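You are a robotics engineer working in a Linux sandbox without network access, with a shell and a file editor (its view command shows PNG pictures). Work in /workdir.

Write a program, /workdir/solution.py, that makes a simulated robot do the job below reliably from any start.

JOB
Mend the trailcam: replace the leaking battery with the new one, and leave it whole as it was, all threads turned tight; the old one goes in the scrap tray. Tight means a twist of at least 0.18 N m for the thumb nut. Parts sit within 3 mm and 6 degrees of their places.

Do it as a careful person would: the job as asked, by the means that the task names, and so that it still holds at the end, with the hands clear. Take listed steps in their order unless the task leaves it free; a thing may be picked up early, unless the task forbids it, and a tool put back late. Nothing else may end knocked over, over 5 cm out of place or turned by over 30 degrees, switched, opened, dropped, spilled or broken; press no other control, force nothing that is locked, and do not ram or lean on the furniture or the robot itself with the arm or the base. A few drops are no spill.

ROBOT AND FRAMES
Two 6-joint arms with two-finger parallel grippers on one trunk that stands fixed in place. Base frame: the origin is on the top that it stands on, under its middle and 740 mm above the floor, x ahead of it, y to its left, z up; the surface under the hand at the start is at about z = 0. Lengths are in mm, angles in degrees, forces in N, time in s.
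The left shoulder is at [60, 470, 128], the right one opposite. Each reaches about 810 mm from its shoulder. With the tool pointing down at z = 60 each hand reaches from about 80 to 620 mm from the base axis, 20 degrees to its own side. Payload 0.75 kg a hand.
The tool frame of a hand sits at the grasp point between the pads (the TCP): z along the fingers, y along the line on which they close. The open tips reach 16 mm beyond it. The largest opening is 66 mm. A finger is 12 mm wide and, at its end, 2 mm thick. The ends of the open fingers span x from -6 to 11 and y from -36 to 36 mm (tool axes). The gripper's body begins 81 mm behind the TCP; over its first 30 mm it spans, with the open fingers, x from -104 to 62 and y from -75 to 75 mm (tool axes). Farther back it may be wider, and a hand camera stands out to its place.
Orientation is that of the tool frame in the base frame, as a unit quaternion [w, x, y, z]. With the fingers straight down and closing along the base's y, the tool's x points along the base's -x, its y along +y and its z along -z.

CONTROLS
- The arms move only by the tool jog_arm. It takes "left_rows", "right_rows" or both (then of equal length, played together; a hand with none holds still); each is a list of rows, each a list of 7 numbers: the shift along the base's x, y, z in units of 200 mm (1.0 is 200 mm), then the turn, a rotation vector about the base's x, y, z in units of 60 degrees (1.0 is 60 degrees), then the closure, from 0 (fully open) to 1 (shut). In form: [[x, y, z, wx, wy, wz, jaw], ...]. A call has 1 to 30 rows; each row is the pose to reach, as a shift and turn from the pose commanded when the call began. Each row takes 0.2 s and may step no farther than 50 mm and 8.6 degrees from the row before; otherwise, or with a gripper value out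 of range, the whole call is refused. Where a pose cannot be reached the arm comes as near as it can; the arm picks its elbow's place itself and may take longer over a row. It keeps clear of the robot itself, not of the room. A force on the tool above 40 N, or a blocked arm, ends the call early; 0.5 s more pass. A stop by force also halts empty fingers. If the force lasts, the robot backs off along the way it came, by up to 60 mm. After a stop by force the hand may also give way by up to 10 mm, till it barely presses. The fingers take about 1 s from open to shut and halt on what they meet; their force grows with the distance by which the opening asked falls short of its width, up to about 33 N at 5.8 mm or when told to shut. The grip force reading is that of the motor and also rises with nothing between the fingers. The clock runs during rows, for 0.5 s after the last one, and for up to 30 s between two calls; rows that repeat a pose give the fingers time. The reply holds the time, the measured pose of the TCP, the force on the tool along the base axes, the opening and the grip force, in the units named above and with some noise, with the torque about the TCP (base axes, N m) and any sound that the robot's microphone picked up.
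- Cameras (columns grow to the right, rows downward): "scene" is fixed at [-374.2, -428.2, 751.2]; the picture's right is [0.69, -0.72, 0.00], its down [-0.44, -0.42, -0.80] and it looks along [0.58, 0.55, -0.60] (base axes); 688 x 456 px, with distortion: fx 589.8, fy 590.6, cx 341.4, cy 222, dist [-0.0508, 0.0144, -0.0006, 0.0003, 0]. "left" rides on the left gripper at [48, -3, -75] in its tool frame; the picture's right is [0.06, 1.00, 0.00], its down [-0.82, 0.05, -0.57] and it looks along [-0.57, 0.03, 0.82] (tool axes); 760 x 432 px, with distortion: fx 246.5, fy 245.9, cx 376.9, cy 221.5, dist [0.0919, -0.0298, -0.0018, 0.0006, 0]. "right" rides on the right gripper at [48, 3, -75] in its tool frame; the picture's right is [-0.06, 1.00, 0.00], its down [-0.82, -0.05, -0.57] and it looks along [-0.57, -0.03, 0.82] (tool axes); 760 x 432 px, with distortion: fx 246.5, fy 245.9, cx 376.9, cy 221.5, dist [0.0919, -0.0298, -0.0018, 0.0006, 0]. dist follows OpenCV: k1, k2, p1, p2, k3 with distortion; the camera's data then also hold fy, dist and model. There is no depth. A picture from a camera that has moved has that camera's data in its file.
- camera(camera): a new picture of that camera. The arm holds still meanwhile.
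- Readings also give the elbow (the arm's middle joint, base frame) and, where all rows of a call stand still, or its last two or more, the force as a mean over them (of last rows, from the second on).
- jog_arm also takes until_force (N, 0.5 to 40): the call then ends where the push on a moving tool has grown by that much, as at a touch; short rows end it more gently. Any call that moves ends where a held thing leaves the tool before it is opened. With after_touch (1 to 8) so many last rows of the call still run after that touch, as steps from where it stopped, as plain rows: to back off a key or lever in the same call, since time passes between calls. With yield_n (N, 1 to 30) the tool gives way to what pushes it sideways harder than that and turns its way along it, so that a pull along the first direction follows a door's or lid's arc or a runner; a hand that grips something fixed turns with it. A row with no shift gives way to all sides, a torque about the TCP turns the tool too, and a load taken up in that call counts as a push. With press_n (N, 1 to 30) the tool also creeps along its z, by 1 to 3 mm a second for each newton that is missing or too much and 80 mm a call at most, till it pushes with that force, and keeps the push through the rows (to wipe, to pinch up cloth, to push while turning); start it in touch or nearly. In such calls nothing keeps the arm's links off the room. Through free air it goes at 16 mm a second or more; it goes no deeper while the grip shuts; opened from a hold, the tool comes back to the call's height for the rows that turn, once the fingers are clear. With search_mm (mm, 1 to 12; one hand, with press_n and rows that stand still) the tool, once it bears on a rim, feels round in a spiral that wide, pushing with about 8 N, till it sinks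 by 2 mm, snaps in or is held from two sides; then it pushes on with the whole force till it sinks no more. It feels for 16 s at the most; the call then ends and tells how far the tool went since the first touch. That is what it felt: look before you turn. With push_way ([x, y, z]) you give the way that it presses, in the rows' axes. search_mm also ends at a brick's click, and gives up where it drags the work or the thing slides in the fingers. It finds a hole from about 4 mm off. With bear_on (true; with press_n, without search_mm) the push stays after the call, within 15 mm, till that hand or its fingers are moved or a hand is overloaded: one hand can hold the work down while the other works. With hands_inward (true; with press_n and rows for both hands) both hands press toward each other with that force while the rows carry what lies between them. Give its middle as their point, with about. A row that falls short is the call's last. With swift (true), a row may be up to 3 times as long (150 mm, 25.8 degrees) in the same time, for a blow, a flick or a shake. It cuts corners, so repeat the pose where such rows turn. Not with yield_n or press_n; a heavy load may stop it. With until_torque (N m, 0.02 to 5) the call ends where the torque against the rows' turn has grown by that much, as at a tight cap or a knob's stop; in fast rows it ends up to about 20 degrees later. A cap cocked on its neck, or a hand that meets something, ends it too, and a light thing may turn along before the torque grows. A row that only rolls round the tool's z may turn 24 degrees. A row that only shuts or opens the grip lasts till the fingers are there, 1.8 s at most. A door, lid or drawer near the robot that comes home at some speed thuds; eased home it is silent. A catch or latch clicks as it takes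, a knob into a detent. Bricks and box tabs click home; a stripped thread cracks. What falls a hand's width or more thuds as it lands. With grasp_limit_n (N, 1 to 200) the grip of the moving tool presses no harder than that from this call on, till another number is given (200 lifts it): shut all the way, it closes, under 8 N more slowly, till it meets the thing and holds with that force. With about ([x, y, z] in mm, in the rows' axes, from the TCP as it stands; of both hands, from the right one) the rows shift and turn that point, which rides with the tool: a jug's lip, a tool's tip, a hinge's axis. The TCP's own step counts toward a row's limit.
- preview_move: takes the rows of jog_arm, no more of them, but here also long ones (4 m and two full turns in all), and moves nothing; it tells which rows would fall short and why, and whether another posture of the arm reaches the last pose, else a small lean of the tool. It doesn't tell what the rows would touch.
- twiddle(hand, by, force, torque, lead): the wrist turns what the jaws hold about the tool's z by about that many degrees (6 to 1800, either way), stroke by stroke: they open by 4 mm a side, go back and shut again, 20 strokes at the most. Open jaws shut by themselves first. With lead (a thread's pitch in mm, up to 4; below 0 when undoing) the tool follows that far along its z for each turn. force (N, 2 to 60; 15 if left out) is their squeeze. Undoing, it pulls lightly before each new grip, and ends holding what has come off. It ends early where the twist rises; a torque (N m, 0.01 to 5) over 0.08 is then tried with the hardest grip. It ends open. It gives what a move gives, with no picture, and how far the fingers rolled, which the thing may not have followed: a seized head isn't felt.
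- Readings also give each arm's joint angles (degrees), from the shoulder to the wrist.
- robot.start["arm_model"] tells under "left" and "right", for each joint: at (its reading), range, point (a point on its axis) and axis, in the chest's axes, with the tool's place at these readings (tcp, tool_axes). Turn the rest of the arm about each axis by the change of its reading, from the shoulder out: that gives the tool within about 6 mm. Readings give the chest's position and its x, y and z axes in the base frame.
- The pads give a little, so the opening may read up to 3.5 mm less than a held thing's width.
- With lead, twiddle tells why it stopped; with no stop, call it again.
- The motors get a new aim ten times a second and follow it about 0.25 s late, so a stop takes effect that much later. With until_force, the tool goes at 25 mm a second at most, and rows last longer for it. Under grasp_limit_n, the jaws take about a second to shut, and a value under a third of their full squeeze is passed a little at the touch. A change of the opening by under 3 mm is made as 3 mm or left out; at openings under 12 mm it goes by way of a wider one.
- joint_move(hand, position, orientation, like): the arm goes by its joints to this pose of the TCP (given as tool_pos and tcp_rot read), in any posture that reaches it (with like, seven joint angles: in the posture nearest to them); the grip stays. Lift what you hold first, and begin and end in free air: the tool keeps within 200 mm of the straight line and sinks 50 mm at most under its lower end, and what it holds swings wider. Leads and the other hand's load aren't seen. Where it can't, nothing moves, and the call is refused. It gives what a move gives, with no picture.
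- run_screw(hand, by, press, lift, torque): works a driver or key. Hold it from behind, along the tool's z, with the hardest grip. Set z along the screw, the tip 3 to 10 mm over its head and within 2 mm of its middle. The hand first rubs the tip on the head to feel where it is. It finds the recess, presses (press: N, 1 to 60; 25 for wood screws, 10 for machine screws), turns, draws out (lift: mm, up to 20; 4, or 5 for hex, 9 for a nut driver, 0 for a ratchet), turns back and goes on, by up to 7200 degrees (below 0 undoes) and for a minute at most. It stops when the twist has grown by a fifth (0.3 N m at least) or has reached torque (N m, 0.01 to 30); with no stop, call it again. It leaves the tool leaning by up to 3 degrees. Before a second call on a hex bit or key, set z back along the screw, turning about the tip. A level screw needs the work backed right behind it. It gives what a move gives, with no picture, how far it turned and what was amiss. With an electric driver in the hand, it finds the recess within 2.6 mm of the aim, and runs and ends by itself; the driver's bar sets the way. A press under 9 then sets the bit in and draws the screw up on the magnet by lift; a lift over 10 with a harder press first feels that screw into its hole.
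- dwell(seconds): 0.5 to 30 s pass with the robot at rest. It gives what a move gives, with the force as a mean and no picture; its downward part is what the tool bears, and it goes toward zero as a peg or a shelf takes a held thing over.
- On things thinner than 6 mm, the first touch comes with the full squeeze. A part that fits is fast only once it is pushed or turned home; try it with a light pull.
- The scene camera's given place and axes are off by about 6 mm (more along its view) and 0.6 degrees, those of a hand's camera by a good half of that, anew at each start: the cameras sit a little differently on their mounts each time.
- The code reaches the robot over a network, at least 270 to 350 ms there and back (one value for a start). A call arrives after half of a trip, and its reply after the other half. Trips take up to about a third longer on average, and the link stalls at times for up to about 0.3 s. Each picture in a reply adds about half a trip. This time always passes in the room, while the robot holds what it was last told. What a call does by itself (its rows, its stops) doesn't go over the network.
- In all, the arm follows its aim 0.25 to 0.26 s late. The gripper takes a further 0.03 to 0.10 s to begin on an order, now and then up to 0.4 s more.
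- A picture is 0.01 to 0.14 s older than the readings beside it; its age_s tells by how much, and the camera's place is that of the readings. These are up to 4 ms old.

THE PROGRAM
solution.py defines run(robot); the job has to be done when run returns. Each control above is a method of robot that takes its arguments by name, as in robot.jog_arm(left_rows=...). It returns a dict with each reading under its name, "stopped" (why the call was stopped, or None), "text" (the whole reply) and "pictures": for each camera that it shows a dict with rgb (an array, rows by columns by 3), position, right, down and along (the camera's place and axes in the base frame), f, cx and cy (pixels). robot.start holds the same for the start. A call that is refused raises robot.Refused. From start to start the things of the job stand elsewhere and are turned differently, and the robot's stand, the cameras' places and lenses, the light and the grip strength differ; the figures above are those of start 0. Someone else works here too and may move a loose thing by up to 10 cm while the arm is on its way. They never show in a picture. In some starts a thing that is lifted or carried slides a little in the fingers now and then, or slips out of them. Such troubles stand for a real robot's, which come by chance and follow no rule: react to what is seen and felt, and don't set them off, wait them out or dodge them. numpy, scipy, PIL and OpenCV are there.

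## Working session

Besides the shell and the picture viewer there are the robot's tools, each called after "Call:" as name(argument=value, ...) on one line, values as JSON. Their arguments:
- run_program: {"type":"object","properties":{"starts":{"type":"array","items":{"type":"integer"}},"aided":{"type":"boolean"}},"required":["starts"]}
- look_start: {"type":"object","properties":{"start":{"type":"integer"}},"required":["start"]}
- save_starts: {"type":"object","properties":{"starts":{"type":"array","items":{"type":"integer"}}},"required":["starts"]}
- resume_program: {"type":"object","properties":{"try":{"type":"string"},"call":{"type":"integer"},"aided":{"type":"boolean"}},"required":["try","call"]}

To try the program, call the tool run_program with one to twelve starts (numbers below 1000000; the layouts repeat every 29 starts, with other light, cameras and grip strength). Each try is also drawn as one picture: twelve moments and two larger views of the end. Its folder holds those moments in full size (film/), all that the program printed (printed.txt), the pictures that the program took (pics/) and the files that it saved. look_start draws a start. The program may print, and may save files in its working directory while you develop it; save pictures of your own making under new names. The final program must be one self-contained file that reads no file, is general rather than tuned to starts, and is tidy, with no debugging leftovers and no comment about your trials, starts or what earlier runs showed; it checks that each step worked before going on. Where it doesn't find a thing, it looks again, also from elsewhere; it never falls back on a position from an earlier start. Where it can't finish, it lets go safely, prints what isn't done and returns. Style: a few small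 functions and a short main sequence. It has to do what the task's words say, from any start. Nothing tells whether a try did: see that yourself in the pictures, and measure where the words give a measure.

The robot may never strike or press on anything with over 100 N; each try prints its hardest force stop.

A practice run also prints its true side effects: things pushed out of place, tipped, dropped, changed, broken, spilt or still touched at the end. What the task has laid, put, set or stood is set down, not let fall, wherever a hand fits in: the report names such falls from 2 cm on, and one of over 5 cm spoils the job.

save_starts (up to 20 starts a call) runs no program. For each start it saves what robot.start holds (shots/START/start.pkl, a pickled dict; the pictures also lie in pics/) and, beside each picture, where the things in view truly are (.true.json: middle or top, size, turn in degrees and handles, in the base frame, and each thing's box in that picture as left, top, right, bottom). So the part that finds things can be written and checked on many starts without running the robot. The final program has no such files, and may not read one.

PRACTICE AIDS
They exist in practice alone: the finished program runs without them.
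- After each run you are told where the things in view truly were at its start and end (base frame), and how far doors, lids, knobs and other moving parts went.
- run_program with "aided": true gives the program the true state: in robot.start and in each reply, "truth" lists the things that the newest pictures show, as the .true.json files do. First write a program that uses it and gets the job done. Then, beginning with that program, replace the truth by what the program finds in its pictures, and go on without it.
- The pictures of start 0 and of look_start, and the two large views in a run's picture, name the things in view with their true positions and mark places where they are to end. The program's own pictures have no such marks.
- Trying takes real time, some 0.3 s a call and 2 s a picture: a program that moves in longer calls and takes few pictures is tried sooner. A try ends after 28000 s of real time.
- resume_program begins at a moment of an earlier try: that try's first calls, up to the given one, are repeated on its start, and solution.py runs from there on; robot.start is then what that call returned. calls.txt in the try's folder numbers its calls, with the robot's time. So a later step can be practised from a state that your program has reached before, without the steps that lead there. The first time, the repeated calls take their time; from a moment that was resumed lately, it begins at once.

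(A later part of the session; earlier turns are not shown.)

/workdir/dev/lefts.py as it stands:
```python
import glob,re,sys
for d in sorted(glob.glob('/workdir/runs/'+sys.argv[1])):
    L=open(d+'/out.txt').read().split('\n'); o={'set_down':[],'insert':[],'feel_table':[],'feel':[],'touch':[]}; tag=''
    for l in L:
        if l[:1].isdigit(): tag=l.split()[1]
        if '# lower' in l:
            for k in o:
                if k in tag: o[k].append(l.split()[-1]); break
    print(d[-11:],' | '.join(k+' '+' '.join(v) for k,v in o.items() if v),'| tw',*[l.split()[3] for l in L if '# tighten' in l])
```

Call:
run_program(starts=[157,159,160,161,162,163,164,165,166,167,168,169])

```text
start 157: the program ran to its end; ended at 1567 s after 733 calls; force stops 0; side effects: none; picture: runs/041_start157/film.png
truly, at the start (base frame, mm): new battery middle [167.0, 245.0, 25.0], turned -82.0 degrees; top cover middle [240.0, 120.0, 145.0], turned -90.0 degrees; thumb nut middle [240.0, 176.0, 174.0], turned -90.0 degrees; thumb nut middle [240.0, 64.0, 174.0], turned -90.0 degrees; cam scrap top [76.0, 162.0, 4.0], turned 67.0 degrees; mug middle [598.0, -393.0, 48.0], turned -60.0 degrees; scrap tray middle [76.0, 162.0, 13.0], turned 67.0 degrees; leaflet middle [568.0, 461.0, 133.0], turned -78.0 degrees
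truly, at the end (base frame, mm): top cover middle [241.0, 120.0, 145.0], turned -90.0 degrees; thumb nut middle [240.0, 176.0, 174.0], turned 95.0 degrees; thumb nut middle [240.0, 64.0, 174.0], turned 108.0 degrees; leaking battery middle [76.0, 161.0, 29.0], turned -92.0 degrees; cam scrap top [76.0, 161.0, 4.0], turned 67.0 degrees; leaflet middle [568.0, 461.0, 133.0], turned -78.0 degrees; mug middle [598.0, -393.0, 48.0], turned -60.0 degrees
The trailcam is mended.

start 159: the program ran to its end; ended at 1572 s after 748 calls; force stops 1, the hardest at 40 N; side effects: none; picture: runs/041_start159/film.png
truly, at the start (base frame, mm): new battery middle [271.0, 184.0, 25.0], turned -102.0 degrees; top cover middle [140.0, 70.0, 145.0], turned -90.0 degrees; thumb nut middle [140.0, 126.0, 174.0], turned -90.0 degrees; thumb nut middle [140.0, 14.0, 174.0], turned -90.0 degrees; cam scrap top [177.0, 230.0, 4.0], turned 64.0 degrees; leaflet middle [432.0, 361.0, 133.0], turned -92.0 degrees; mug middle [498.0, -443.0, 48.0], turned -60.0 degrees; scrap tray middle [177.0, 230.0, 13.0], turned 64.0 degrees
truly, at the end (base frame, mm): top cover middle [139.0, 71.0, 145.0], turned -90.0 degrees; thumb nut middle [140.0, 126.0, 174.0], turned 129.0 degrees; thumb nut middle [140.0, 14.0, 174.0], turned 133.0 degrees; leaking battery middle [177.0, 226.0, 29.0], turned -35.0 degrees; cam scrap top [177.0, 229.0, 4.0], turned 64.0 degrees; leaflet middle [432.0, 361.0, 133.0], turned -92.0 degrees; mug middle [498.0, -443.0, 48.0], turned -60.0 degrees; scrap tray middle [177.0, 229.0, 13.0], turned 64.0 degrees
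fit cover: it has been moved
fit thumb nut: stopped in row 5 (left hand): the force on the tool passed its limit at 40 N (the readings are from after the stop); the commanded pose is now the measured one
The trailcam is mended.

start 160: the program ran to its end; ended at 1430 s after 669 calls; force stops 0; side effects: none; picture: runs/041_start160/film.png
truly, at the start (base frame, mm): new battery middle [155.0, -68.0, 25.0], turned -59.0 degrees; top cover middle [290.0, 120.0, 145.0], turned -90.0 degrees; thumb nut middle [290.0, 176.0, 174.0], turned -90.0 degrees; thumb nut middle [290.0, 64.0, 174.0], turned -90.0 degrees; cam scrap top [226.0, 261.0, 4.0], turned 53.0 degrees; scrap tray middle [226.0, 261.0, 13.0], turned 53.0 degrees; leaflet middle [574.0, 420.0, 133.0], turned -108.0 degrees
truly, at the end (base frame, mm): top cover middle [290.0, 121.0, 145.0], turned -90.0 degrees; thumb nut middle [290.0, 176.0, 174.0], turned 124.0 degrees; thumb nut middle [290.0, 64.0, 174.0], turned 128.0 degrees; leaking battery middle [229.0, 260.0, 29.0], turned 162.0 degrees; cam scrap top [227.0, 260.0, 4.0], turned 53.0 degrees; scrap tray middle [227.0, 260.0, 13.0], turned 53.0 degrees; leaflet middle [574.0, 420.0, 133.0], turned -108.0 degrees
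The trailcam is mended.

start 161: the program ran to its end; ended at 1585 s after 751 calls; force stops 0; side effects: none; picture: runs/041_start161/film.png
truly, at the start (base frame, mm): new battery middle [173.0, 59.0, 25.0], turned 43.0 degrees; top cover middle [290.0, 120.0, 145.0], turned -90.0 degrees; thumb nut middle [290.0, 176.0, 174.0], turned -90.0 degrees; thumb nut middle [290.0, 64.0, 174.0], turned -90.0 degrees; cam scrap top [283.0, 287.0, 4.0], turned -134.0 degrees; scrap tray middle [283.0, 287.0, 13.0], turned -134.0 degrees; leaflet middle [625.0, 410.0, 133.0], turned -84.0 degrees
truly, at the end (base frame, mm): top cover middle [291.0, 121.0, 145.0], turned -90.0 degrees; thumb nut middle [290.0, 176.0, 174.0], turned -121.0 degrees; thumb nut middle [290.0, 64.0, 174.0], turned 127.0 degrees; leaking battery middle [283.0, 287.0, 29.0], turned -24.0 degrees; cam scrap top [284.0, 287.0, 4.0], turned -134.0 degrees; scrap tray middle [284.0, 287.0, 13.0], turned -134.0 degrees; leaflet middle [625.0, 410.0, 133.0], turned -84.0 degrees
fit thumb nut: it has been moved
The trailcam is mended.

start 162: the program ran to its end; ended at 1498 s after 698 calls; force stops 0; side effects: none; picture: runs/041_start162/film.png
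truly, at the start (base frame, mm): new battery middle [182.0, -132.0, 25.0], turned -30.0 degrees; top cover middle [240.0, 120.0, 145.0], turned -90.0 degrees; thumb nut middle [240.0, 176.0, 174.0], turned -90.0 degrees; thumb nut middle [240.0, 64.0, 174.0], turned -90.0 degrees; cam scrap top [358.0, 335.0, 4.0], turned -119.0 degrees; scrap tray middle [358.0, 335.0, 13.0], turned -119.0 degrees; mug middle [598.0, -393.0, 48.0], turned -60.0 degrees; leaflet middle [581.0, 500.0, 133.0], turned -82.0 degrees
truly, at the end (base frame, mm): top cover middle [240.0, 121.0, 145.0], turned -90.0 degrees; thumb nut middle [240.0, 176.0, 174.0], turned 106.0 degrees; thumb nut middle [240.0, 64.0, 174.0], turned 130.0 degrees; leaking battery middle [359.0, 334.0, 29.0], turned -29.0 degrees; cam scrap top [359.0, 335.0, 4.0], turned -119.0 degrees; scrap tray middle [359.0, 335.0, 13.0], turned -119.0 degrees; leaflet middle [581.0, 500.0, 133.0], turned -82.0 degrees; mug middle [598.0, -393.0, 48.0], turned -60.0 degrees
The trailcam is mended.

start 163: the program ran to its end; ended at 1558 s after 744 calls; force stops 0; side effects: none; picture: runs/041_start163/film.png
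truly, at the start (base frame, mm): new battery middle [179.0, -124.0, 25.0], turned 62.0 degrees; top cover middle [290.0, 70.0, 145.0], turned -90.0 degrees; thumb nut middle [290.0, 126.0, 174.0], turned -90.0 degrees; thumb nut middle [290.0, 14.0, 174.0], turned -90.0 degrees; cam scrap top [244.0, 254.0, 4.0], turned -54.0 degrees; scrap tray middle [244.0, 254.0, 13.0], turned -54.0 degrees; leaflet middle [511.0, 373.0, 133.0], turned -111.0 degrees; mug middle [648.0, -443.0, 48.0], turned -60.0 degrees
truly, at the end (base frame, mm): top cover middle [290.0, 71.0, 145.0], turned -90.0 degrees; thumb nut middle [290.0, 126.0, 174.0], turned 119.0 degrees; thumb nut middle [290.0, 14.0, 174.0], turned 64.0 degrees; leaking battery middle [243.0, 253.0, 29.0], turned -48.0 degrees; cam scrap top [244.0, 254.0, 4.0], turned -54.0 degrees; leaflet middle [511.0, 373.0, 133.0], turned -111.0 degrees; scrap tray middle [244.0, 254.0, 13.0], turned -54.0 degrees
The trailcam is mended.

start 164: the program ran to its end; ended at 1418 s after 687 calls; force stops 0; side effects: none; picture: runs/041_start164/film.png
truly, at the start (base frame, mm): new battery middle [267.0, 62.0, 25.0], turned 62.0 degrees; top cover middle [140.0, 70.0, 145.0], turned -90.0 degrees; thumb nut middle [140.0, 126.0, 174.0], turned -90.0 degrees; thumb nut middle [140.0, 14.0, 174.0], turned -90.0 degrees; cam scrap top [197.0, 203.0, 4.0], turned -100.0 degrees; leaflet middle [406.0, 421.0, 133.0], turned -94.0 degrees; mug middle [498.0, -443.0, 48.0], turned -60.0 degrees; scrap tray middle [197.0, 203.0, 13.0], turned -100.0 degrees
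truly, at the end (base frame, mm): top cover middle [139.0, 71.0, 145.0], turned -90.0 degrees; thumb nut middle [140.0, 126.0, 174.0], turned 128.0 degrees; thumb nut middle [140.0, 14.0, 174.0], turned 124.0 degrees; leaking battery middle [198.0, 202.0, 29.0], turned 19.0 degrees; cam scrap top [198.0, 203.0, 4.0], turned -100.0 degrees; leaflet middle [406.0, 421.0, 133.0], turned -94.0 degrees; mug middle [498.0, -443.0, 48.0], turned -60.0 degrees; scrap tray middle [198.0, 203.0, 13.0], turned -100.0 degrees
The trailcam is mended.

start 165: the program ran to its end; ended at 1400 s after 642 calls; force stops 0; side effects: none; picture: runs/041_start165/film.png
truly, at the start (base frame, mm): new battery middle [120.0, 187.0, 25.0], turned 5.0 degrees; top cover middle [290.0, 120.0, 145.0], turned -90.0 degrees; thumb nut middle [290.0, 176.0, 174.0], turned -90.0 degrees; thumb nut middle [290.0, 64.0, 174.0], turned -90.0 degrees; cam scrap top [230.0, 271.0, 4.0], turned -177.0 degrees; scrap tray middle [230.0, 271.0, 13.0], turned -177.0 degrees; leaflet middle [597.0, 440.0, 133.0], turned -107.0 degrees
truly, at the end (base frame, mm): top cover middle [290.0, 121.0, 145.0], turned -90.0 degrees; thumb nut middle [290.0, 176.0, 174.0], turned 132.0 degrees; thumb nut middle [290.0, 64.0, 174.0], turned 118.0 degrees; leaking battery middle [233.0, 269.0, 29.0], turned 8.0 degrees; cam scrap top [231.0, 270.0, 4.0], turned -177.0 degrees; scrap tray middle [231.0, 270.0, 13.0], turned -177.0 degrees; leaflet middle [597.0, 440.0, 133.0], turned -107.0 degrees
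The trailcam is mended.

start 166: the program ran to its end; ended at 1495 s after 692 calls; force stops 0; side effects: none; picture: runs/041_start166/film.png
truly, at the start (base frame, mm): new battery middle [191.0, 223.0, 25.0], turned -26.0 degrees; top cover middle [140.0, 70.0, 145.0], turned -90.0 degrees; thumb nut middle [140.0, 126.0, 174.0], turned -90.0 degrees; thumb nut middle [140.0, 14.0, 174.0], turned -90.0 degrees; cam scrap top [58.0, 230.0, 4.0], turned -90.0 degrees; leaflet middle [369.0, 355.0, 133.0], turned -102.0 degrees; mug middle [498.0, -443.0, 48.0], turned -60.0 degrees; scrap tray middle [58.0, 230.0, 13.0], turned -90.0 degrees
truly, at the end (base frame, mm): top cover middle [139.0, 71.0, 145.0], turned -90.0 degrees; thumb nut middle [140.0, 126.0, 174.0], turned 128.0 degrees; thumb nut middle [140.0, 14.0, 174.0], turned 125.0 degrees; leaking battery middle [59.0, 228.0, 29.0], turned -109.0 degrees; cam scrap top [58.0, 229.0, 4.0], turned -90.0 degrees; leaflet middle [369.0, 355.0, 133.0], turned -102.0 degrees; mug middle [498.0, -443.0, 48.0], turned -60.0 degrees; scrap tray middle [58.0, 229.0, 13.0], turned -90.0 degrees
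The trailcam is mended.

start 167: the program ran to its end; ended at 1392 s after 648 calls; force stops 0; side effects: none; picture: runs/041_start167/film.png
truly, at the start (base frame, mm): new battery middle [113.0, 118.0, 25.0], turned -55.0 degrees; top cover middle [240.0, 70.0, 145.0], turned -90.0 degrees; thumb nut middle [240.0, 126.0, 174.0], turned -90.0 degrees; thumb nut middle [240.0, 14.0, 174.0], turned -90.0 degrees; cam scrap top [141.0, 265.0, 4.0], turned -53.0 degrees; scrap tray middle [141.0, 265.0, 13.0], turned -53.0 degrees; mug middle [598.0, -443.0, 48.0], turned -60.0 degrees; leaflet middle [537.0, 460.0, 133.0], turned -107.0 degrees
truly, at the end (base frame, mm): top cover middle [240.0, 70.0, 145.0], turned -90.0 degrees; thumb nut middle [240.0, 126.0, 174.0], turned 114.0 degrees; thumb nut middle [240.0, 14.0, 174.0], turned 119.0 degrees; leaking battery middle [138.0, 264.0, 29.0], turned -72.0 degrees; leaflet middle [537.0, 460.0, 133.0], turned -107.0 degrees; scrap tray middle [142.0, 264.0, 13.0], turned -53.0 degrees; mug middle [598.0, -443.0, 48.0], turned -60.0 degrees
The trailcam is mended.

start 168: the program ran to its end; ended at 1465 s after 703 calls; force stops 0; side effects: none; picture: runs/041_start168/film.png
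truly, at the start (base frame, mm): new battery middle [329.0, 58.0, 25.0], turned -67.0 degrees; top cover middle [240.0, 70.0, 145.0], turned -90.0 degrees; thumb nut middle [240.0, 126.0, 174.0], turned -90.0 degrees; thumb nut middle [240.0, 14.0, 174.0], turned -90.0 degrees; cam scrap top [259.0, 298.0, 4.0], turned -130.0 degrees; scrap tray middle [259.0, 298.0, 13.0], turned -130.0 degrees; leaflet middle [549.0, 398.0, 133.0], turned -90.0 degrees; mug middle [598.0, -443.0, 48.0], turned -60.0 degrees
truly, at the end (base frame, mm): top cover middle [240.0, 71.0, 145.0], turned -90.0 degrees; thumb nut middle [240.0, 126.0, 174.0], turned 112.0 degrees; thumb nut middle [240.0, 14.0, 174.0], turned 138.0 degrees; leaking battery middle [259.0, 297.0, 29.0], turned -40.0 degrees; cam scrap top [259.0, 297.0, 4.0], turned -130.0 degrees; scrap tray middle [259.0, 297.0, 13.0], turned -130.0 degrees; leaflet middle [549.0, 398.0, 133.0], turned -90.0 degrees; mug middle [598.0, -443.0, 48.0], turned -60.0 degrees
The trailcam is mended.

start 169: the program ran to its end; ended at 1709 s after 847 calls; force stops 0; side effects: none; picture: runs/041_start169/film.png
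truly, at the start (base frame, mm): new battery middle [318.0, 221.0, 25.0], turned -158.0 degrees; top cover middle [240.0, 70.0, 145.0], turned -90.0 degrees; thumb nut middle [240.0, 126.0, 174.0], turned -90.0 degrees; thumb nut middle [240.0, 14.0, 174.0], turned -90.0 degrees; cam scrap top [281.0, 384.0, 4.0], turned -111.0 degrees; scrap tray middle [281.0, 384.0, 13.0], turned -111.0 degrees; leaflet middle [533.0, 435.0, 133.0], turned -88.0 degrees; mug middle [598.0, -443.0, 48.0], turned -60.0 degrees
truly, at the end (base frame, mm): top cover middle [241.0, 71.0, 145.0], turned -90.0 degrees; thumb nut middle [240.0, 126.0, 174.0], turned 127.0 degrees; thumb nut middle [240.0, 14.0, 174.0], turned 135.0 degrees; leaking battery middle [280.0, 381.0, 29.0], turned -138.0 degrees; cam scrap top [281.0, 384.0, 4.0], turned -111.0 degrees; scrap tray middle [281.0, 384.0, 13.0], turned -111.0 degrees; leaflet middle [533.0, 435.0, 133.0], turned -88.0 degrees; mug middle [598.0, -443.0, 48.0], turned -60.0 degrees
scrap leaking battery: stopped in row 8 (left hand): the held thing left the tool; the commanded pose is now the measured one
The trailcam is mended.
```

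```bash
cd /workdir/dev; python3 lefts.py '041_*' | cut -c1-280
```

```text
41_start157 set_down -0.4 -0.9 1.2 1.1 0.3 -1.1 | insert 7.7 0.5 16.4 0.6 5.1 5.0 | feel_table 1.6 1.2 1.6 | feel 0.1 -0.1 -0.0 0.8 0.9 | touch 0.3 | tw 0.30 0.32
41_start159 set_down -1.5 -0.8 3.3 1.4 0.7 | insert 7.4 1.0 0.3 4.6 5.2 | feel_table 1.4 2.4 1.2 | feel 0.1 0.2 0.0 0.7 1.0 | touch -0.3 | tw 0.32 0.32
41_start160 set_down -0.4 0.5 3.8 1.3 0.4 | insert 6.8 1.4 0.8 4.5 5.1 | feel_table 2.2 2.7 1.9 | feel 0.1 -0.1 0.2 0.7 0.9 | touch 0.4 | tw 0.30 0.30
41_start161 set_down -0.7 -0.9 3.5 1.9 0.9 -0.3 | insert 6.1 0.8 -0.1 4.2 5.3 | feel_table 2.3 1.9 1.0 1.8 | feel -0.0 -0.1 0.2 0.6 1.3 | touch -0.2 | tw 0.32 0.34
41_start162 set_down -1.2 -1.2 2.5 0.8 1.6 0.5 | insert 6.6 0.8 0.2 4.9 5.0 | feel_table 1.5 1.0 1.3 | feel 0.1 0.2 0.3 1.0 1.1 | touch 0.2 | tw 0.29 0.31
41_start163 set_down -0.6 -1.1 2.4 1.5 1.0 0.7 | insert 6.3 0.8 0.3 4.9 4.9 | feel_table 1.8 1.7 1.6 | feel 0.2 0.2 0.1 0.9 0.8 | touch -0.3 | tw 0.32 0.34
41_start164 set_down -1.7 -0.8 2.2 4.6 0.8 | insert 8.1 1.2 0.1 5.3 11.4 5.5 | feel_table 4.9 1.3 0.5 | feel -0.0 0.1 -0.0 0.8 0.8 | touch -0.0 | tw 0.29 0.31
41_start165 set_down -0.1 -1.6 1.4 0.8 0.4 | insert 6.8 0.5 -0.0 4.6 5.1 | feel_table 1.8 1.9 2.4 | feel 0.2 0.4 0.3 1.1 1.0 | touch -0.7 | tw 0.34 0.32
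41_start166 set_down -1.5 3.7 0.2 1.3 0.0 | insert 6.6 1.3 4.2 -0.2 10.3 4.1 4.8 | feel_table 1.8 6.5 1.4 | feel 0.0 0.1 -0.3 0.6 0.7 | touch 0.0 | tw 0.32 0.34
41_start167 set_down -0.5 -0.8 1.0 1.2 0.0 | insert 6.6 0.7 0.1 4.8 5.2 | feel_table 2.0 1.5 1.9 | feel 0.4 0.4 0.3 1.0 1.1 | touch -1.0 | tw 0.36 0.31
41_start168 set_down -1.3 -1.6 0.6 2.1 2.2 -1.1 | insert 7.5 1.0 4.3 4.3 0.2 4.9 4.4 | feel_table 2.4 1.1 1.2 | feel 0.1 0.0 0.1 0.6 1.0 | touch 0.1 | tw 0.33 0.29
41_start169 set_down -0.6 -1.4 5.7 0.9 -0.1 2.2 1.7 | insert 7.1 1.1 4.6 4.7 0.7 4.6 5.4 | feel_table 1.5 1.4 1.3 | feel -0.1 0.1 -0.0 0.7 1.0 | touch 0.5 | tw 0.34 0.30
```

```bash
cd /workdir; ls; ls dev dev/src; grep -n PRINT runs/041_start159/out.txt | head -40
```

```text
dev
pics
runs
shots
solution.py
start0
dev:
bare.py
build.sh
carve.py
corr.pkl
dat.py
e_tmp.py
fing.pkl
kin.py
lay.py
leak.py
lefts.py
lib0.py
m1.py
mkres.sh
mont.py
mounts.py
old
only_survey.py
plan.py
poses.pkl
s1.py
see.py
slides.py
src
sub.py
t1.py
t10.py
t11.py
t12.py
t13.py
t14.py
t15.py
t16.py
t17.py
t18.py
t19.py
t2.py
t20.py
t21.py
t22.py
t3.py
t4.py
t5.py
t6.py
t7.py
t8.py
t9.py
t_fallen.py
t_leak.py
t_loc.py
t_look.py
t_lying.py
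t_tilt.py
t_tray.py
t_twist.py
tipz.py
vis0.py
wrap.py
x_flip.py
x_old.py

dev/src:
a_geom.py
b_vision.py
c_things.py
d_arm.py
e_bench.py
f_job.py
910:PRINT fit cover: it has been moved
1323:PRINT fit thumb nut: stopped in row 5 (left hand): the force on the tool passed its limit at 40 N (the readings are from after the stop); the commanded pose is now the measured one
1528:PRINT The trailcam is mended.
```

```bash
cd /workdir/dev; cat build.sh; wc -l src/*.py; cat src/f_job.py
```

```text
#!/bin/sh
# build.sh [final]
cd /workdir/dev
if [ "$1" = final ]; then cat src/*.py > ../solution.py; else cat src/*.py $1 wrap.py > ../solution.py; fi
cd .. && python3 -c "import solution" && wc -l solution.py
   68 src/a_geom.py
  199 src/b_vision.py
  124 src/c_things.py
  276 src/d_arm.py
  315 src/e_bench.py
  409 src/f_job.py
 1391 total
# ---------------------------------------------------------------- taking and putting

def over(part, grip):
    """The hand's pose drawn back from this grip till the fingertips are clear of the part."""
    return grip @ frame(Z * (part.grip_height - part.height - TIP - 7))


def close_on(arm, part, force=200):
    """Shuts the fingers on the part; a little higher if they meet something wider."""
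    for _ in range(3):
        gap = arm.shut(force)
        if gap < part.grip_width + 1.5:
            break
        arm.open(part.grip_width + 14)
        arm.move(raised(arm.pose, 1.5))
    if not -4 < gap - part.grip_width < 1.5:
        raise Mishap('the fingers did not close on it')


def grasp(arm, part, grip):
    """From over the part: brings the open fingers down round it and shuts them."""
    arm.open(part.grip_width + 20)
    goal = frame((grip - over(part, grip))[:3, 3]) @ arm.settle(over(part, grip), within=1.2)
    for _ in range(2):
        arm.move(goal, 6)
        if (arm.pose - grip)[2, 3] < 5.5:
            arm.settle(grip, within=0.8)
            return close_on(arm, part)
    raise Mishap('the fingers came down on something')


def feel_table(arm, part, grip):
    """From over a low part: feels with the open fingers for the table. Returns how much higher it is than thought."""
    arm.open(part.grip_width + 20)
    arm.settle(over(part, grip), within=1.2)
    arm.move(raised(grip, 5), 6)
    higher = arm.lower(raised(grip, TIP - 1 - part.grip_height), 8)
    arm.move(over(part, raised(grip, higher)), 6, 0)
    if higher > 9:
        raise Mishap('the fingers came down on something')
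    return higher


def lift(arm, part, pose, by):
    """Lifts the gripped part, which is at this pose."""
    arm.load, arm.hold = part, inv(arm.pose) @ pose
    part.pose = part.rise = None
    arm.move(raised(arm.pose, by), 4, 0)


def check_hold(arm):
    """Measures how the load now lies in the fingers."""
    if not arm.holding:
        raise Mishap('it slipped out of the fingers')
    view = arm.look()
    tool = view.pose @ inv(frame(arm.errors[12:15], arm.errors[15:18]) @ arm.mount)
    leaning = arm.hold[2, 2] > -0.99  # from there the camera cannot tell a tilt
    tilt = 0.2 if leaning else 5 if isinstance(arm.load, Battery) else 1.5
    arm.hold = inv(tool) @ measure(view, arm.load, tool @ arm.hold, [1.5, 0.5, 3, 0.5, tilt, 0.5], (0, 4, 8))


def held_properly(arm):
    return norm(turn_between(arm.load.grip, inv(arm.hold))) < 8


def let_go(arm, part, play=14):
    """Opens the fingers and lifts them clear of the part."""
    arm.load = None
    arm.open(part.grip_width + play)
    arm.move(raised(arm.pose, part.height - part.grip_height + TIP + 10), 6)


def pick_up(bench, part, arms):
    """Picks the part up from the table with the first of these arms that can get at it, and returns that arm."""
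    for arm in arms:
        bench.use(arm).open()
        pose, grip = hover(bench, arm, part)
        if pose is not None:
            arm.move(over(part, grip), 20)
            if arm.look().likeness(part, pose) < 0.2:
                raise Mishap('it has been moved')
            higher = feel_table(arm, part, grip) if part.height < 20 else 0
            grasp(arm, part, raised(grip, higher))
            lift(arm, part, raised(pose, higher), 40)
            check_hold(arm)
            return arm
    raise Failed(f'no hand can get at the {part.name}')


def take(bench, part):
    """Gets the part, from wherever it is, into the proper grip of the nearer arm, and returns that arm."""
    nearer = bench.arms[0]
    if part.rise is not None:
        take_off(bench, bench.use(nearer), part)
        return nearer
    above = apply(part.pose, Z * (part.grip_height + 65))
    arm = pick_up(bench, part, sorted(bench.arms, key=lambda arm: not arm.reaches(arm.facing(above, 0))))
    for _ in range(5):
        if held_properly(arm) and part.lying:
            part.regard_as(lying=False)
            arm.hold = arm.hold @ part.FALLEN
        elif held_properly(arm) and arm is nearer:
            return arm
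        arm = hand_over(bench, arm, nearer)
    raise Mishap('no proper grip was got')


def take_off(bench, arm, part):
    """Lifts the part off the trailcam."""
    if part in bench.nuts:
        pose = unscrew(bench, arm, part)
    else:
        pose = raised(bench.seat(part), part.rise)
        arm.travel(over(part, pose @ part.grip))
        grasp(arm, part, pose @ part.grip)
    lift(arm, part, pose, part.entry - part.rise + 8)


def set_down(bench, arm, pose):
    """Stands the load at this pose, feeling for what bears it."""
    part = arm.load
    arm.travel(raised(pose @ inv(arm.hold), 40))
    check_hold(arm)
    goal = pose @ inv(arm.hold)
    arm.move(raised(goal, 12), 8)
    if arm.lower(goal, 8) > 10:
        bench.spots &= distance(part, pose, SQUARES) > 30
        raise Mishap('something was in the way')
    arm.move(arm.pose, press=0)
    bench.note_place(part, raised(beneath(arm.pose @ arm.hold), pose[2, 3]))
    let_go(arm, part)


def hand_over(bench, giver, taker):
    """Gets the load into a fresh grip of the taker by way of the table."""
    part = giver.load
    set_down(bench, giver, bench.free_spot(giver, taker))
    return pick_up(bench, part, [taker])


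def seek(arm, seat, tries):
    """Lowers the load toward its seat; where it is held up, lifts it a little and tries the likeliest place left.

    Returns the height left.
    """
    part, offsets = arm.load, np.stack(np.meshgrid(*[np.arange(-5, 5.1, 0.2)] * 2, 0), -1).reshape(-1, 3)
    chance, left = 1 / (1 + norm(offsets / (1.5, 1, 1)) ** 3), part.entry + 1
    for _ in range(tries):
        offset, before = offsets[chance.argmax()], left
        goal = arm.settle(seat @ frame(offset + Z * (left + 3)) @ inv(arm.hold), part.grip_height)
        left = arm.lower(raised(goal, -left - 3), 9)
        if left < part.home:
            break
        reached = (inv(seat) @ arm.pose @ arm.hold)[:3, 3] * (1, 1, 0)
        for tried in (offset, reached):
            chance *= 1 - 0.7 * np.exp(-norm(offsets - tried) ** 2 / 0.8)
        if left < before - 4:
            chance /= 1 + norm((offsets - reached) / 2.5) ** 4
        arm.move(raised(arm.pose, 3), 3, 0)
    return left


def insert(arm, seat):
    """Puts the load onto its seat. Hold-ups shift it in the fingers, so it is drawn out and measured in between."""
    part = arm.load
    for tries in (1, 1, 2, 4) if isinstance(part, Battery) else (6, 14):
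        arm.travel(raised(seat @ part.grip, part.entry + 14))
        check_hold(arm)
        if not held_properly(arm):
            raise Mishap('it has turned in the fingers')
        left = seek(arm, seat, tries)
        if left < part.home:
            return
        arm.move(raised(arm.pose, part.entry - left + 5), 4, 0)
    raise Mishap('it does not go in')


def touch(bench, arm, part, start=0):
    """Feels with the shut fingertips, from so far above, for the part's top. Returns its height over its place."""
    top = raised(bench.seat(part), part.height + TIP) @ DOWN
    arm.travel(raised(top, start + 12))
    arm.shut()
    left = arm.lower(raised(arm.settle(raised(top, start + 7), within=1.5), -start - 7), 11)
    arm.move(raised(top, left + 15), 8, 0)
    return left


def feel(bench, arm, part, start=0):
    """Notes by touch whether and how high the part sits on its place."""
    height, play = touch(bench, arm, part, start), 1.2 if part is bench.cover else 2.3
    part.rise = None if height < -3.5 else 0 if height < play else height
    part.pose = beneath(bench.seat(part)) if part.rise is None else None


# ---------------------------------------------------------------- threads

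PITCH, THREAD_LENGTH, STROKE = 1.0, 6.0, 300
TWIST_AIM, TWIST_LEAST = 0.29, 0.23  # N m; the job asks for 0.18


def nut_pose(bench, arm, nut, rise, roll):
    """The nut's pose on its stud, turned to suit a wrist at this roll."""
    return arm.facing(apply(bench.seat(nut), Z * rise), roll) @ DOWN


def comes_up(arm):
    """Whether what the hand holds follows a light pull."""
    held = arm.pose
    arm.move(raised(held, 3), press=-6)
    free = (arm.pose - held)[2, 3] > 2.2
    arm.move(arm.pose if free else held, press=0)
    return free


def regrip(arm, nut, pose, force=200):
    arm.open(nut.width + 12)
    arm.roll(arm.solve(pose @ nut.grip)[5] - arm.joints[5])
    arm.settle(pose @ nut.grip, within=0.8)
    close_on(arm, nut, force)


def unscrew(bench, arm, nut):
    """Turns the nut off its thread, stroke by stroke. Returns its pose in the hand."""
    pose = nut_pose(bench, arm, nut, nut.rise, STROKE / 2)
    arm.travel(over(nut, pose @ nut.grip))
    grasp(arm, nut, pose @ nut.grip)
    for _ in range(16):
        hold = inv(arm.pose) @ pose
        arm.roll(-STROKE)
        nut.rise = min(nut.rise + PITCH * STROKE / 360, THREAD_LENGTH)
        if comes_up(arm):
            return arm.pose @ hold
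        pose = nut_pose(bench, arm, nut, nut.rise, STROKE / 2)
        regrip(arm, nut, pose)
    raise Mishap('it does not come off')


def tighten(arm, friction):
    """Turns the gripped nut on in small steps up to the twist aimed at. Returns the greatest twist that it bore."""
    twist = 0
    for step in range(45):
        arm.roll(1.5, rest=6)
        twist = max(twist, arm.read('ft_torque')[2] - friction)
        if twist > TWIST_AIM or (step > 5 and twist < 0.07):
            break
    return twist


def screw_on(bench, arm, nut):
    """Runs the nut, which the hand holds on its stud, down with a light grip, and then tightens it."""
    arm.move(arm.pose, press=4)
    arm.roll(STROKE, rest=6, until_torque=0.14)
    friction = [arm.read('ft_torque')[2]]
    if comes_up(arm):
        raise Mishap('it did not catch its thread')
    arm.load, nut.rise = None, THREAD_LENGTH - PITCH
    for stroke in range(14):
        regrip(arm, nut, nut_pose(bench, arm, nut, max(nut.rise, 1), -STROKE / 2), 20)
        seated = arm.roll(STROKE, rest=6, until_torque=0.14)
        friction.append(arm.read('ft_torque')[2])
        nut.rise = max(nut.rise - PITCH * STROKE / 360, 0)
        if seated or stroke > 8:
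            let_go(arm, nut, 20)
            arm.reset_aim()
            grasp(arm, nut, nut_pose(bench, arm, nut, nut.rise, -60) @ nut.grip)
            if tighten(arm, max(np.median(friction), 0)) > TWIST_LEAST:
                return let_go(arm, nut)
    raise Mishap('it does not get tight')


# ---------------------------------------------------------------- the job

def prepare(bench, _):
    """Finds the things, gives the work to the arm nearer to the trailcam, and has it feel and view the cover."""
    for arm in bench.arms:
        arm.reset_aim()
    withdraw(bench.arms[1])
    bench.use(bench.arms[0])
    for thing in (bench.tray, bench.new_cell):
        if thing.pose is None:
            search(bench, thing)
    pose = bench.trailcam.pose
    bench.arms.sort(key=lambda arm: norm((arm.shoulder - pose)[:2, 3]))
    if pose[:3, 0] @ (bench.arms[0].shoulder - pose)[:3, 3] < 0:
        bench.trailcam.pose = pose @ upright(0, 0, 0, 180)
    arm = bench.use(bench.arms[0])
    arm.correct_height(touch(bench, arm, bench.cover))
    arm.open()
    bench.camouflage = camouflage(arm.look(), bench.seat(bench.cover))


def remove(bench, part):
    if part.rise is None:
        return search(bench, part)
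    arm = take(bench, part)
    set_down(bench, arm, bench.free_spot(arm, arm))


def scrap(bench, cell):
    if cell.rise == 0:
        check_leak(bench)
    arm = take(bench, cell)
    pose, _ = hover(bench, arm, bench.tray)
    if pose is None:
        arm = hand_over(bench, arm, bench.arms[arm is bench.arms[0]])
        pose, _ = hover(bench, arm, bench.tray)
    if pose is None:
        raise Failed('no hand can get at the scrap tray')
    set_down(bench, arm, raised(pose, TRAY_FLOOR))
    arm.open()
    arm.travel(arm.drawn_in(raised(arm.pose, 75) @ frame(X * 20)))
    stands, cell.pose = cell.pose, None
    if not spot(bench, bench.tray, [arm.look()]):
        search(bench, bench.tray)
    cell.pose = stands
    if distance(bench.tray, bench.tray.pose, stands[:3, 3]) > -cell.width / 2:
        raise Mishap('it is not in the tray')


def fit(bench, part):
    arm = take(bench, part)
    if part in bench.nuts:
        insert(arm, nut_pose(bench, arm, part, 0, -STROKE / 2))
        screw_on(bench, arm, part)
    else:
        insert(arm, bench.seat(part))
        arm.move(arm.pose, press=0)
        part.rise = 0
        let_go(arm, part, 4 if part.round else 14)  # rails run close beside the batteries
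    feel(bench, arm, part)
    if part.rise != 0:
        raise Mishap('it does not sit in its place')


def retrieve(bench, arm, part):
    """Finds a part that was lost over the trailcam. If it hangs there askew, lifts it off."""
    seat = bench.seat(part)
    arm.open()
    views = list(look_at(arm, np.r_[seat[:2, 3], 245]))
    pose = locate(views, part, seat, [solid.at(bench.trailcam.pose) for solid in bench.assembly()])
    if pose is None or (pose[2, 2] > 0.995 and norm((pose - seat)[:2, 3]) < 3):
        feel(bench, arm, part, part.entry)
        if part.rise is None:
            search(bench, part)
        return
    obstacles = bench.obstacles(part)
    pose, grip = best_grip(arm, part, pose, inv(part.grip), obstacles[distance(part, pose, obstacles) > 0], -12, 60)
    if pose is None:
        raise Failed(f'no hand can get at the {part.name}')
    arm.travel(over(part, grip) @ frame(-Z * 15))
    grasp(arm, part, grip)
    lift(arm, part, pose, 45)


def recover(bench):
    """After a mishap: lifts the hand clear, and stands what it holds or has left askew on the table."""
    arm = bench.arm
    if not arm.holding:
        if arm.load:
            arm.load.pose, arm.load = beneath(arm.pose @ arm.hold), None
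        arm.open(arm.read('finger_gap') + 5)
    arm.move(arm.drawn_in(raised(arm.pose, 60)), 4, 0)
    arm.reset_aim()
    for part in bench.standing(bench.trailcam):
        if distance(bench.trailcam, bench.trailcam.pose, part.pose[:3, 3]) < 0:
            retrieve(bench, arm, part)
    if arm.load:
        set_down(bench, arm, bench.free_spot(arm, arm))


def attempt(bench, step, part):
    """Does a step, beginning it anew after a mishap."""
    for tried in range(5):
        try:
            if tried:
                recover(bench)
                if isinstance(part, Battery) and part.pose is not None:
                    search(bench, part)
            return step(bench, part)
        except (Mishap, bench.robot.Refused) as mishap:
            print(f'{step.__name__} {part.name}: {mishap}')
    raise Failed(f'the {part.name} could not be handled')


def stand_clear(bench):
    """Lets go of what is still held, on the table if that can be done, and takes the hand away."""
    for last_try in (False, False, True):
        try:
            if bench.arm.load and not last_try:
                recover(bench)
            bench.arm.open(bench.arm.read('finger_gap') + 5)
            return withdraw(bench.arm)
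        except (Failed, bench.robot.Refused) as trouble:
            print(f'Could not stand clear: {trouble}')


def run(robot):
    bench = Bench(robot)
    outer = [*bench.nuts, bench.cover, bench.bar]
    steps = [(prepare, bench.trailcam), *((remove, part) for part in outer),
             (scrap, bench.cells[1]), (fit, bench.new_cell), *((fit, part) for part in reversed(outer))]
    try:
        while steps:
            attempt(bench, *steps[0])
            steps.pop(0)
        print('The trailcam is mended.')
    except Failed as trouble:
        print(f'Stopped, as {trouble}. Not done:', ', '.join(f'{step.__name__} {part.name}' for step, part in steps))
    stand_clear(bench)
```

```bash
cd /workdir; sed -n 1290,1345p runs/041_start159/out.txt | cut -c1-260
```

```text
      # move to [130.4  11.6 197.7] err [0.2 0.8 3.1] dq [ 0.02 -0.47  0.13  0.03 -0.06 -0.11] press 6.9
      # lower left 0.7
623 fit/feel/touch/move t=1302.3 l p=[137.3, 11.6, 211.4] j7=-7.3 F=[0.1, -3.2, 2.3] Tz=0.0 gap=0.0/25.5 
      # move to [130.4  11.5 215.8] err [-0.6 -0.3  0.2] dq [-0.04 -0.04  0.02 -0.09 -0.09 -0.18] press 0
      # feel thumb nut rise 0
624 fit/take/pick_up/open t=1304.2 l p=[137.3, 11.5, 211.4] j7=-7.3 F=[0.7, -1.6, 1.8] Tz=-0.02 gap=65.5/0.1 
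625 take/pick_up/hover/travel/move t=1307.9 l p=[56.6, 270.4, 209.1] j7=4.7 F=[0.7, 1.2, 0.6] Tz=-0.03 gap=65.5/0.0 
      # move to [ 54.1 269.4 213.4] err [-0.8  2.1 -1.1] dq [-0.38 -0.07  0.27  0.13  0.29 -0.19] press None
626 take/pick_up/hover/travel/move t=1309.9 l p=[60.0, 267.5, 117.2] j7=4.0 F=[0.9, -3.0, -2.1] Tz=-0.04 gap=65.5/0.0 
      # move to [ 54.1 269.4 121. ] err [ 2.  -1.2 -0.6] dq [ 0.59  0.53 -0.26  0.    0.05  0.54] press None
627 fit/take/pick_up/hover/look PICTURE left
      # sightings thumb nut 0.82 [ 54. 269.] 0; 0.82 [ 53. 269.] 90; 0.52 [-10.  53.] 0
      # best_sighting thumb nut grey 0.82 [ 53.5 269.    0. ] yaw 0.0 z [0. 0. 1.]
      # spot thumb nut True [ 53.5 269.    0. ] yaw 0.0 z [0. 0. 1.]
      # fit share 0.92 n 88 x [ 0.22  1.01 -0.12 -0.03  0.    0.  ]
      # hover left thumb nut [ 53.7 270.   -0.1] yaw 89.8 z [0. 0. 1.] grip [ 53.7 270.   20.9] yaw 89.8 z [ 0.  0. -1.]
628 fit/take/pick_up/move t=1312.8 l p=[58.2, 269.2, 37.7] j7=4.6 F=[0.0, -1.4, -2.7] Tz=-0.06 gap=65.5/0.1 
      # move to [ 53.7 270.   42. ] err [ 0.3 -0.3 -0.9] dq [ 0.06  0.45 -0.17  0.04  0.03 -0.07] press None
629 fit/take/pick_up/look PICTURE left
      # likeness thumb nut 0.85
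630 fit/take/pick_up/feel_table/open t=1314.7 l p=[58.2, 269.0, 37.9] j7=4.7 F=[0.2, -2.3, -3.5] Tz=-0.07 gap=46.5/0.0 
631 take/pick_up/feel_table/settle/move t=1316.4 l p=[57.9, 269.5, 38.3] j7=4.7 F=[0.9, -5.5, -5.7] Tz=-0.03 gap=46.5/0.1 
      # move to [ 53.7 270.   42. ] err [ 0.  -0.  -0.3] dq [-0.11  0.23 -0.12  0.15  0.13 -0.22] press None
      # settle bias [-0.1  -0.24  0.12 -0.02 -0.19 -0.13] slack [0.09 0.5  0.52 0.13 0.21 0.1 ]
632 fit/take/pick_up/feel_table/move t=1318.5 l p=[57.0, 271.0, 22.6] j7=4.7 F=[-1.7, -4.9, -1.7] Tz=-0.08 gap=46.5/0.0 
      # move to [ 53.7 270.   25.9] err [-0.9  1.4  0.1] dq [-0.24 -0.14  0.1  -0.05  0.28 -0.16] press None
633 take/pick_up/feel_table/lower/move t=1320.5 l p=[58.1, 271.7, 17.7] j7=4.4 F=[-0.7, -0.2, -7.4] Tz=-0.04 gap=46.5/0.1 
      # move to [ 53.7 270.   23. ] err [ 0.2  2.1 -1.9] dq [-0.01  0.29  0.24  0.06 -0.06  0.24] press 0.0
634 take/pick_up/feel_table/lower/move t=1322.6 l p=[58.5, 271.6, 15.3] j7=4.5 F=[1.6, 4.8, 4.9] Tz=0.0 gap=46.5/0.0 
      # move to [ 53.7 270.   18.1] err [0.6 2.  0.6] dq [ 0.   -0.45  0.27  0.2   0.26  0.14] press 0.0
635 take/pick_up/feel_table/lower/move t=1324.7 l p=[58.4, 271.3, 15.2] j7=3.9 F=[0.8, 11.5, 27.8] Tz=-0.26 gap=46.4/0.0 
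      # move to [ 53.7 270.   15.7] err [0.5 1.7 2.9] dq [ 0.05 -0.93  0.09  0.09  0.82  0.76] press 0.0
636 take/pick_up/feel_table/lower/move t=1326.4 l p=[58.4, 271.0, 15.4] j7=3.4 F=[1.2, -3.7, 2.2] Tz=0.03 gap=46.5/0.0 {'stopped': 'stopped in row 5 (left hand): the force on the tool passed its limit at 40 N (the readings are from after the stop); the command
PRINT fit thumb nut: stopped in row 5 (left hand): the force on the tool passed its limit at 40 N (the readings are from after the stop); the commanded pose is now the measured one
637 recover/open t=1328.1 l p=[60.3, 271.3, 15.3] j7=3.6 F=[2.3, -1.1, 1.2] Tz=0.06 gap=51.1/0.0 {'stops so far': '1, the hardest at 40 N'}
638 recover/move t=1332.8 l p=[59.2, 267.8, 78.4] j7=4.0 F=[1.0, -1.8, 1.7] Tz=0.04 gap=51.7/0.2 {'stops so far': '1, the hardest at 40 N'}
      # move to [ 56.1 271.6  78.7] err [-0.9 -3.3  3. ] dq [-0.15 -0.45 -0.3  -0.09 -0.3  -0.63] press 0
639 recover/reset_aim t=1333.8 l p=[59.2, 267.8, 78.3] j7=4.0 F=[0.4, -1.1, 1.6] Tz=0.05 gap=51.7/0.1 {'stops so far': '1, the hardest at 40 N'}
640 fit/take/pick_up/open t=1335.0 l p=[59.0, 267.9, 78.3] j7=4.2 F=[0.7, -2.4, 0.6] Tz=0.04 gap=65.5/0.0 {'stops so far': '1, the hardest at 40 N'}
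641 take/pick_up/hover/travel/move t=1337.3 l p=[56.8, 269.1, 118.2] j7=4.9 F=[-0.5, 3.6, 0.3] Tz=0.0 gap=65.5/0.0 {'stops so far': '1, the hardest at 40 N'}
      # move to [ 53.5 269.  121. ] err [-0.5  0.9  0.4] dq [-0.16 -0.34  0.16  0.02  0.02 -0.14] press None
642 fit/take/pick_up/hover/look PICTURE left
      # sightings thumb nut 0.83 [ 53. 269.] 0; 0.82 [ 54. 270.] 0; 0.52 [-10.  52.] 0
      # best_sighting thumb nut grey 0.83 [ 52.9 269.1   0. ] yaw 0.0 z [0. 0. 1.]
      # spot thumb nut True [ 52.9 269.1   0. ] yaw 0.0 z [0. 0. 1.]
      # fit share 0.93 n 88 x [ 0.78  0.95 -0.11 -0.02  0.01 -0.  ]
      # hover left thumb nut [ 53.7 270.   -0.1] yaw 90.0 z [0. 0. 1.] grip [ 53.7 270.   20.9] yaw 90.0 z [ 0.  0. -1.]
643 fit/take/pick_up/move t=1340.1 l p=[56.4, 272.0, 37.3] j7=5.3 F=[1.2, 2.3, -1.8] Tz=0.06 gap=65.5/0.0 {'stops so far': '1, the hardest at 40 N'}
      # move to [ 53.7 270.   42. ] err [-1.4  2.5 -1.3] dq [-0.46 -0.03  0.36  0.04 -0.01 -0.51] press None
644 fit/take/pick_up/look PICTURE left
      # likeness thumb nut 0.84
645 fit/take/pick_up/feel_table/open t=1341.9 l p=[56.4, 271.8, 37.4] j7=5.3 F=[0.0, -3.4, -4.2] Tz=-0.05 gap=46.5/0.0 {'stops so far': '1, the hardest at 40 N'}
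646 take/pick_up/feel_table/settle/move t=1343.6 l p=[57.6, 268.5, 40.0] j7=4.6 F=[-1.4, -8.2, -2.0] Tz=-0.04 gap=46.5/0.1 {'stops so far': '1, the hardest at 40 N'}
      # move to [ 53.7 270.   42. ] err [-0.2 -1.1  1.4] dq [-0.04 -0.2  -0.17 -0.03  0.12  0.28] press None
647 take/pick_up/feel_table/settle/move t=1345.2 l p=[58.7, 271.7, 38.1] j7=4.8 F=[1.1, 0.5, -4.5] Tz=0.06 gap=46.5/0.0 {'stops so far': '1, the hardest at 40 N'}
      # move to [ 53.7 270.   42. ] err [ 0.9  2.1 -0.5] dq [ 0.2  -0.24  0.34  0.05  0.05  0.06] press None
```

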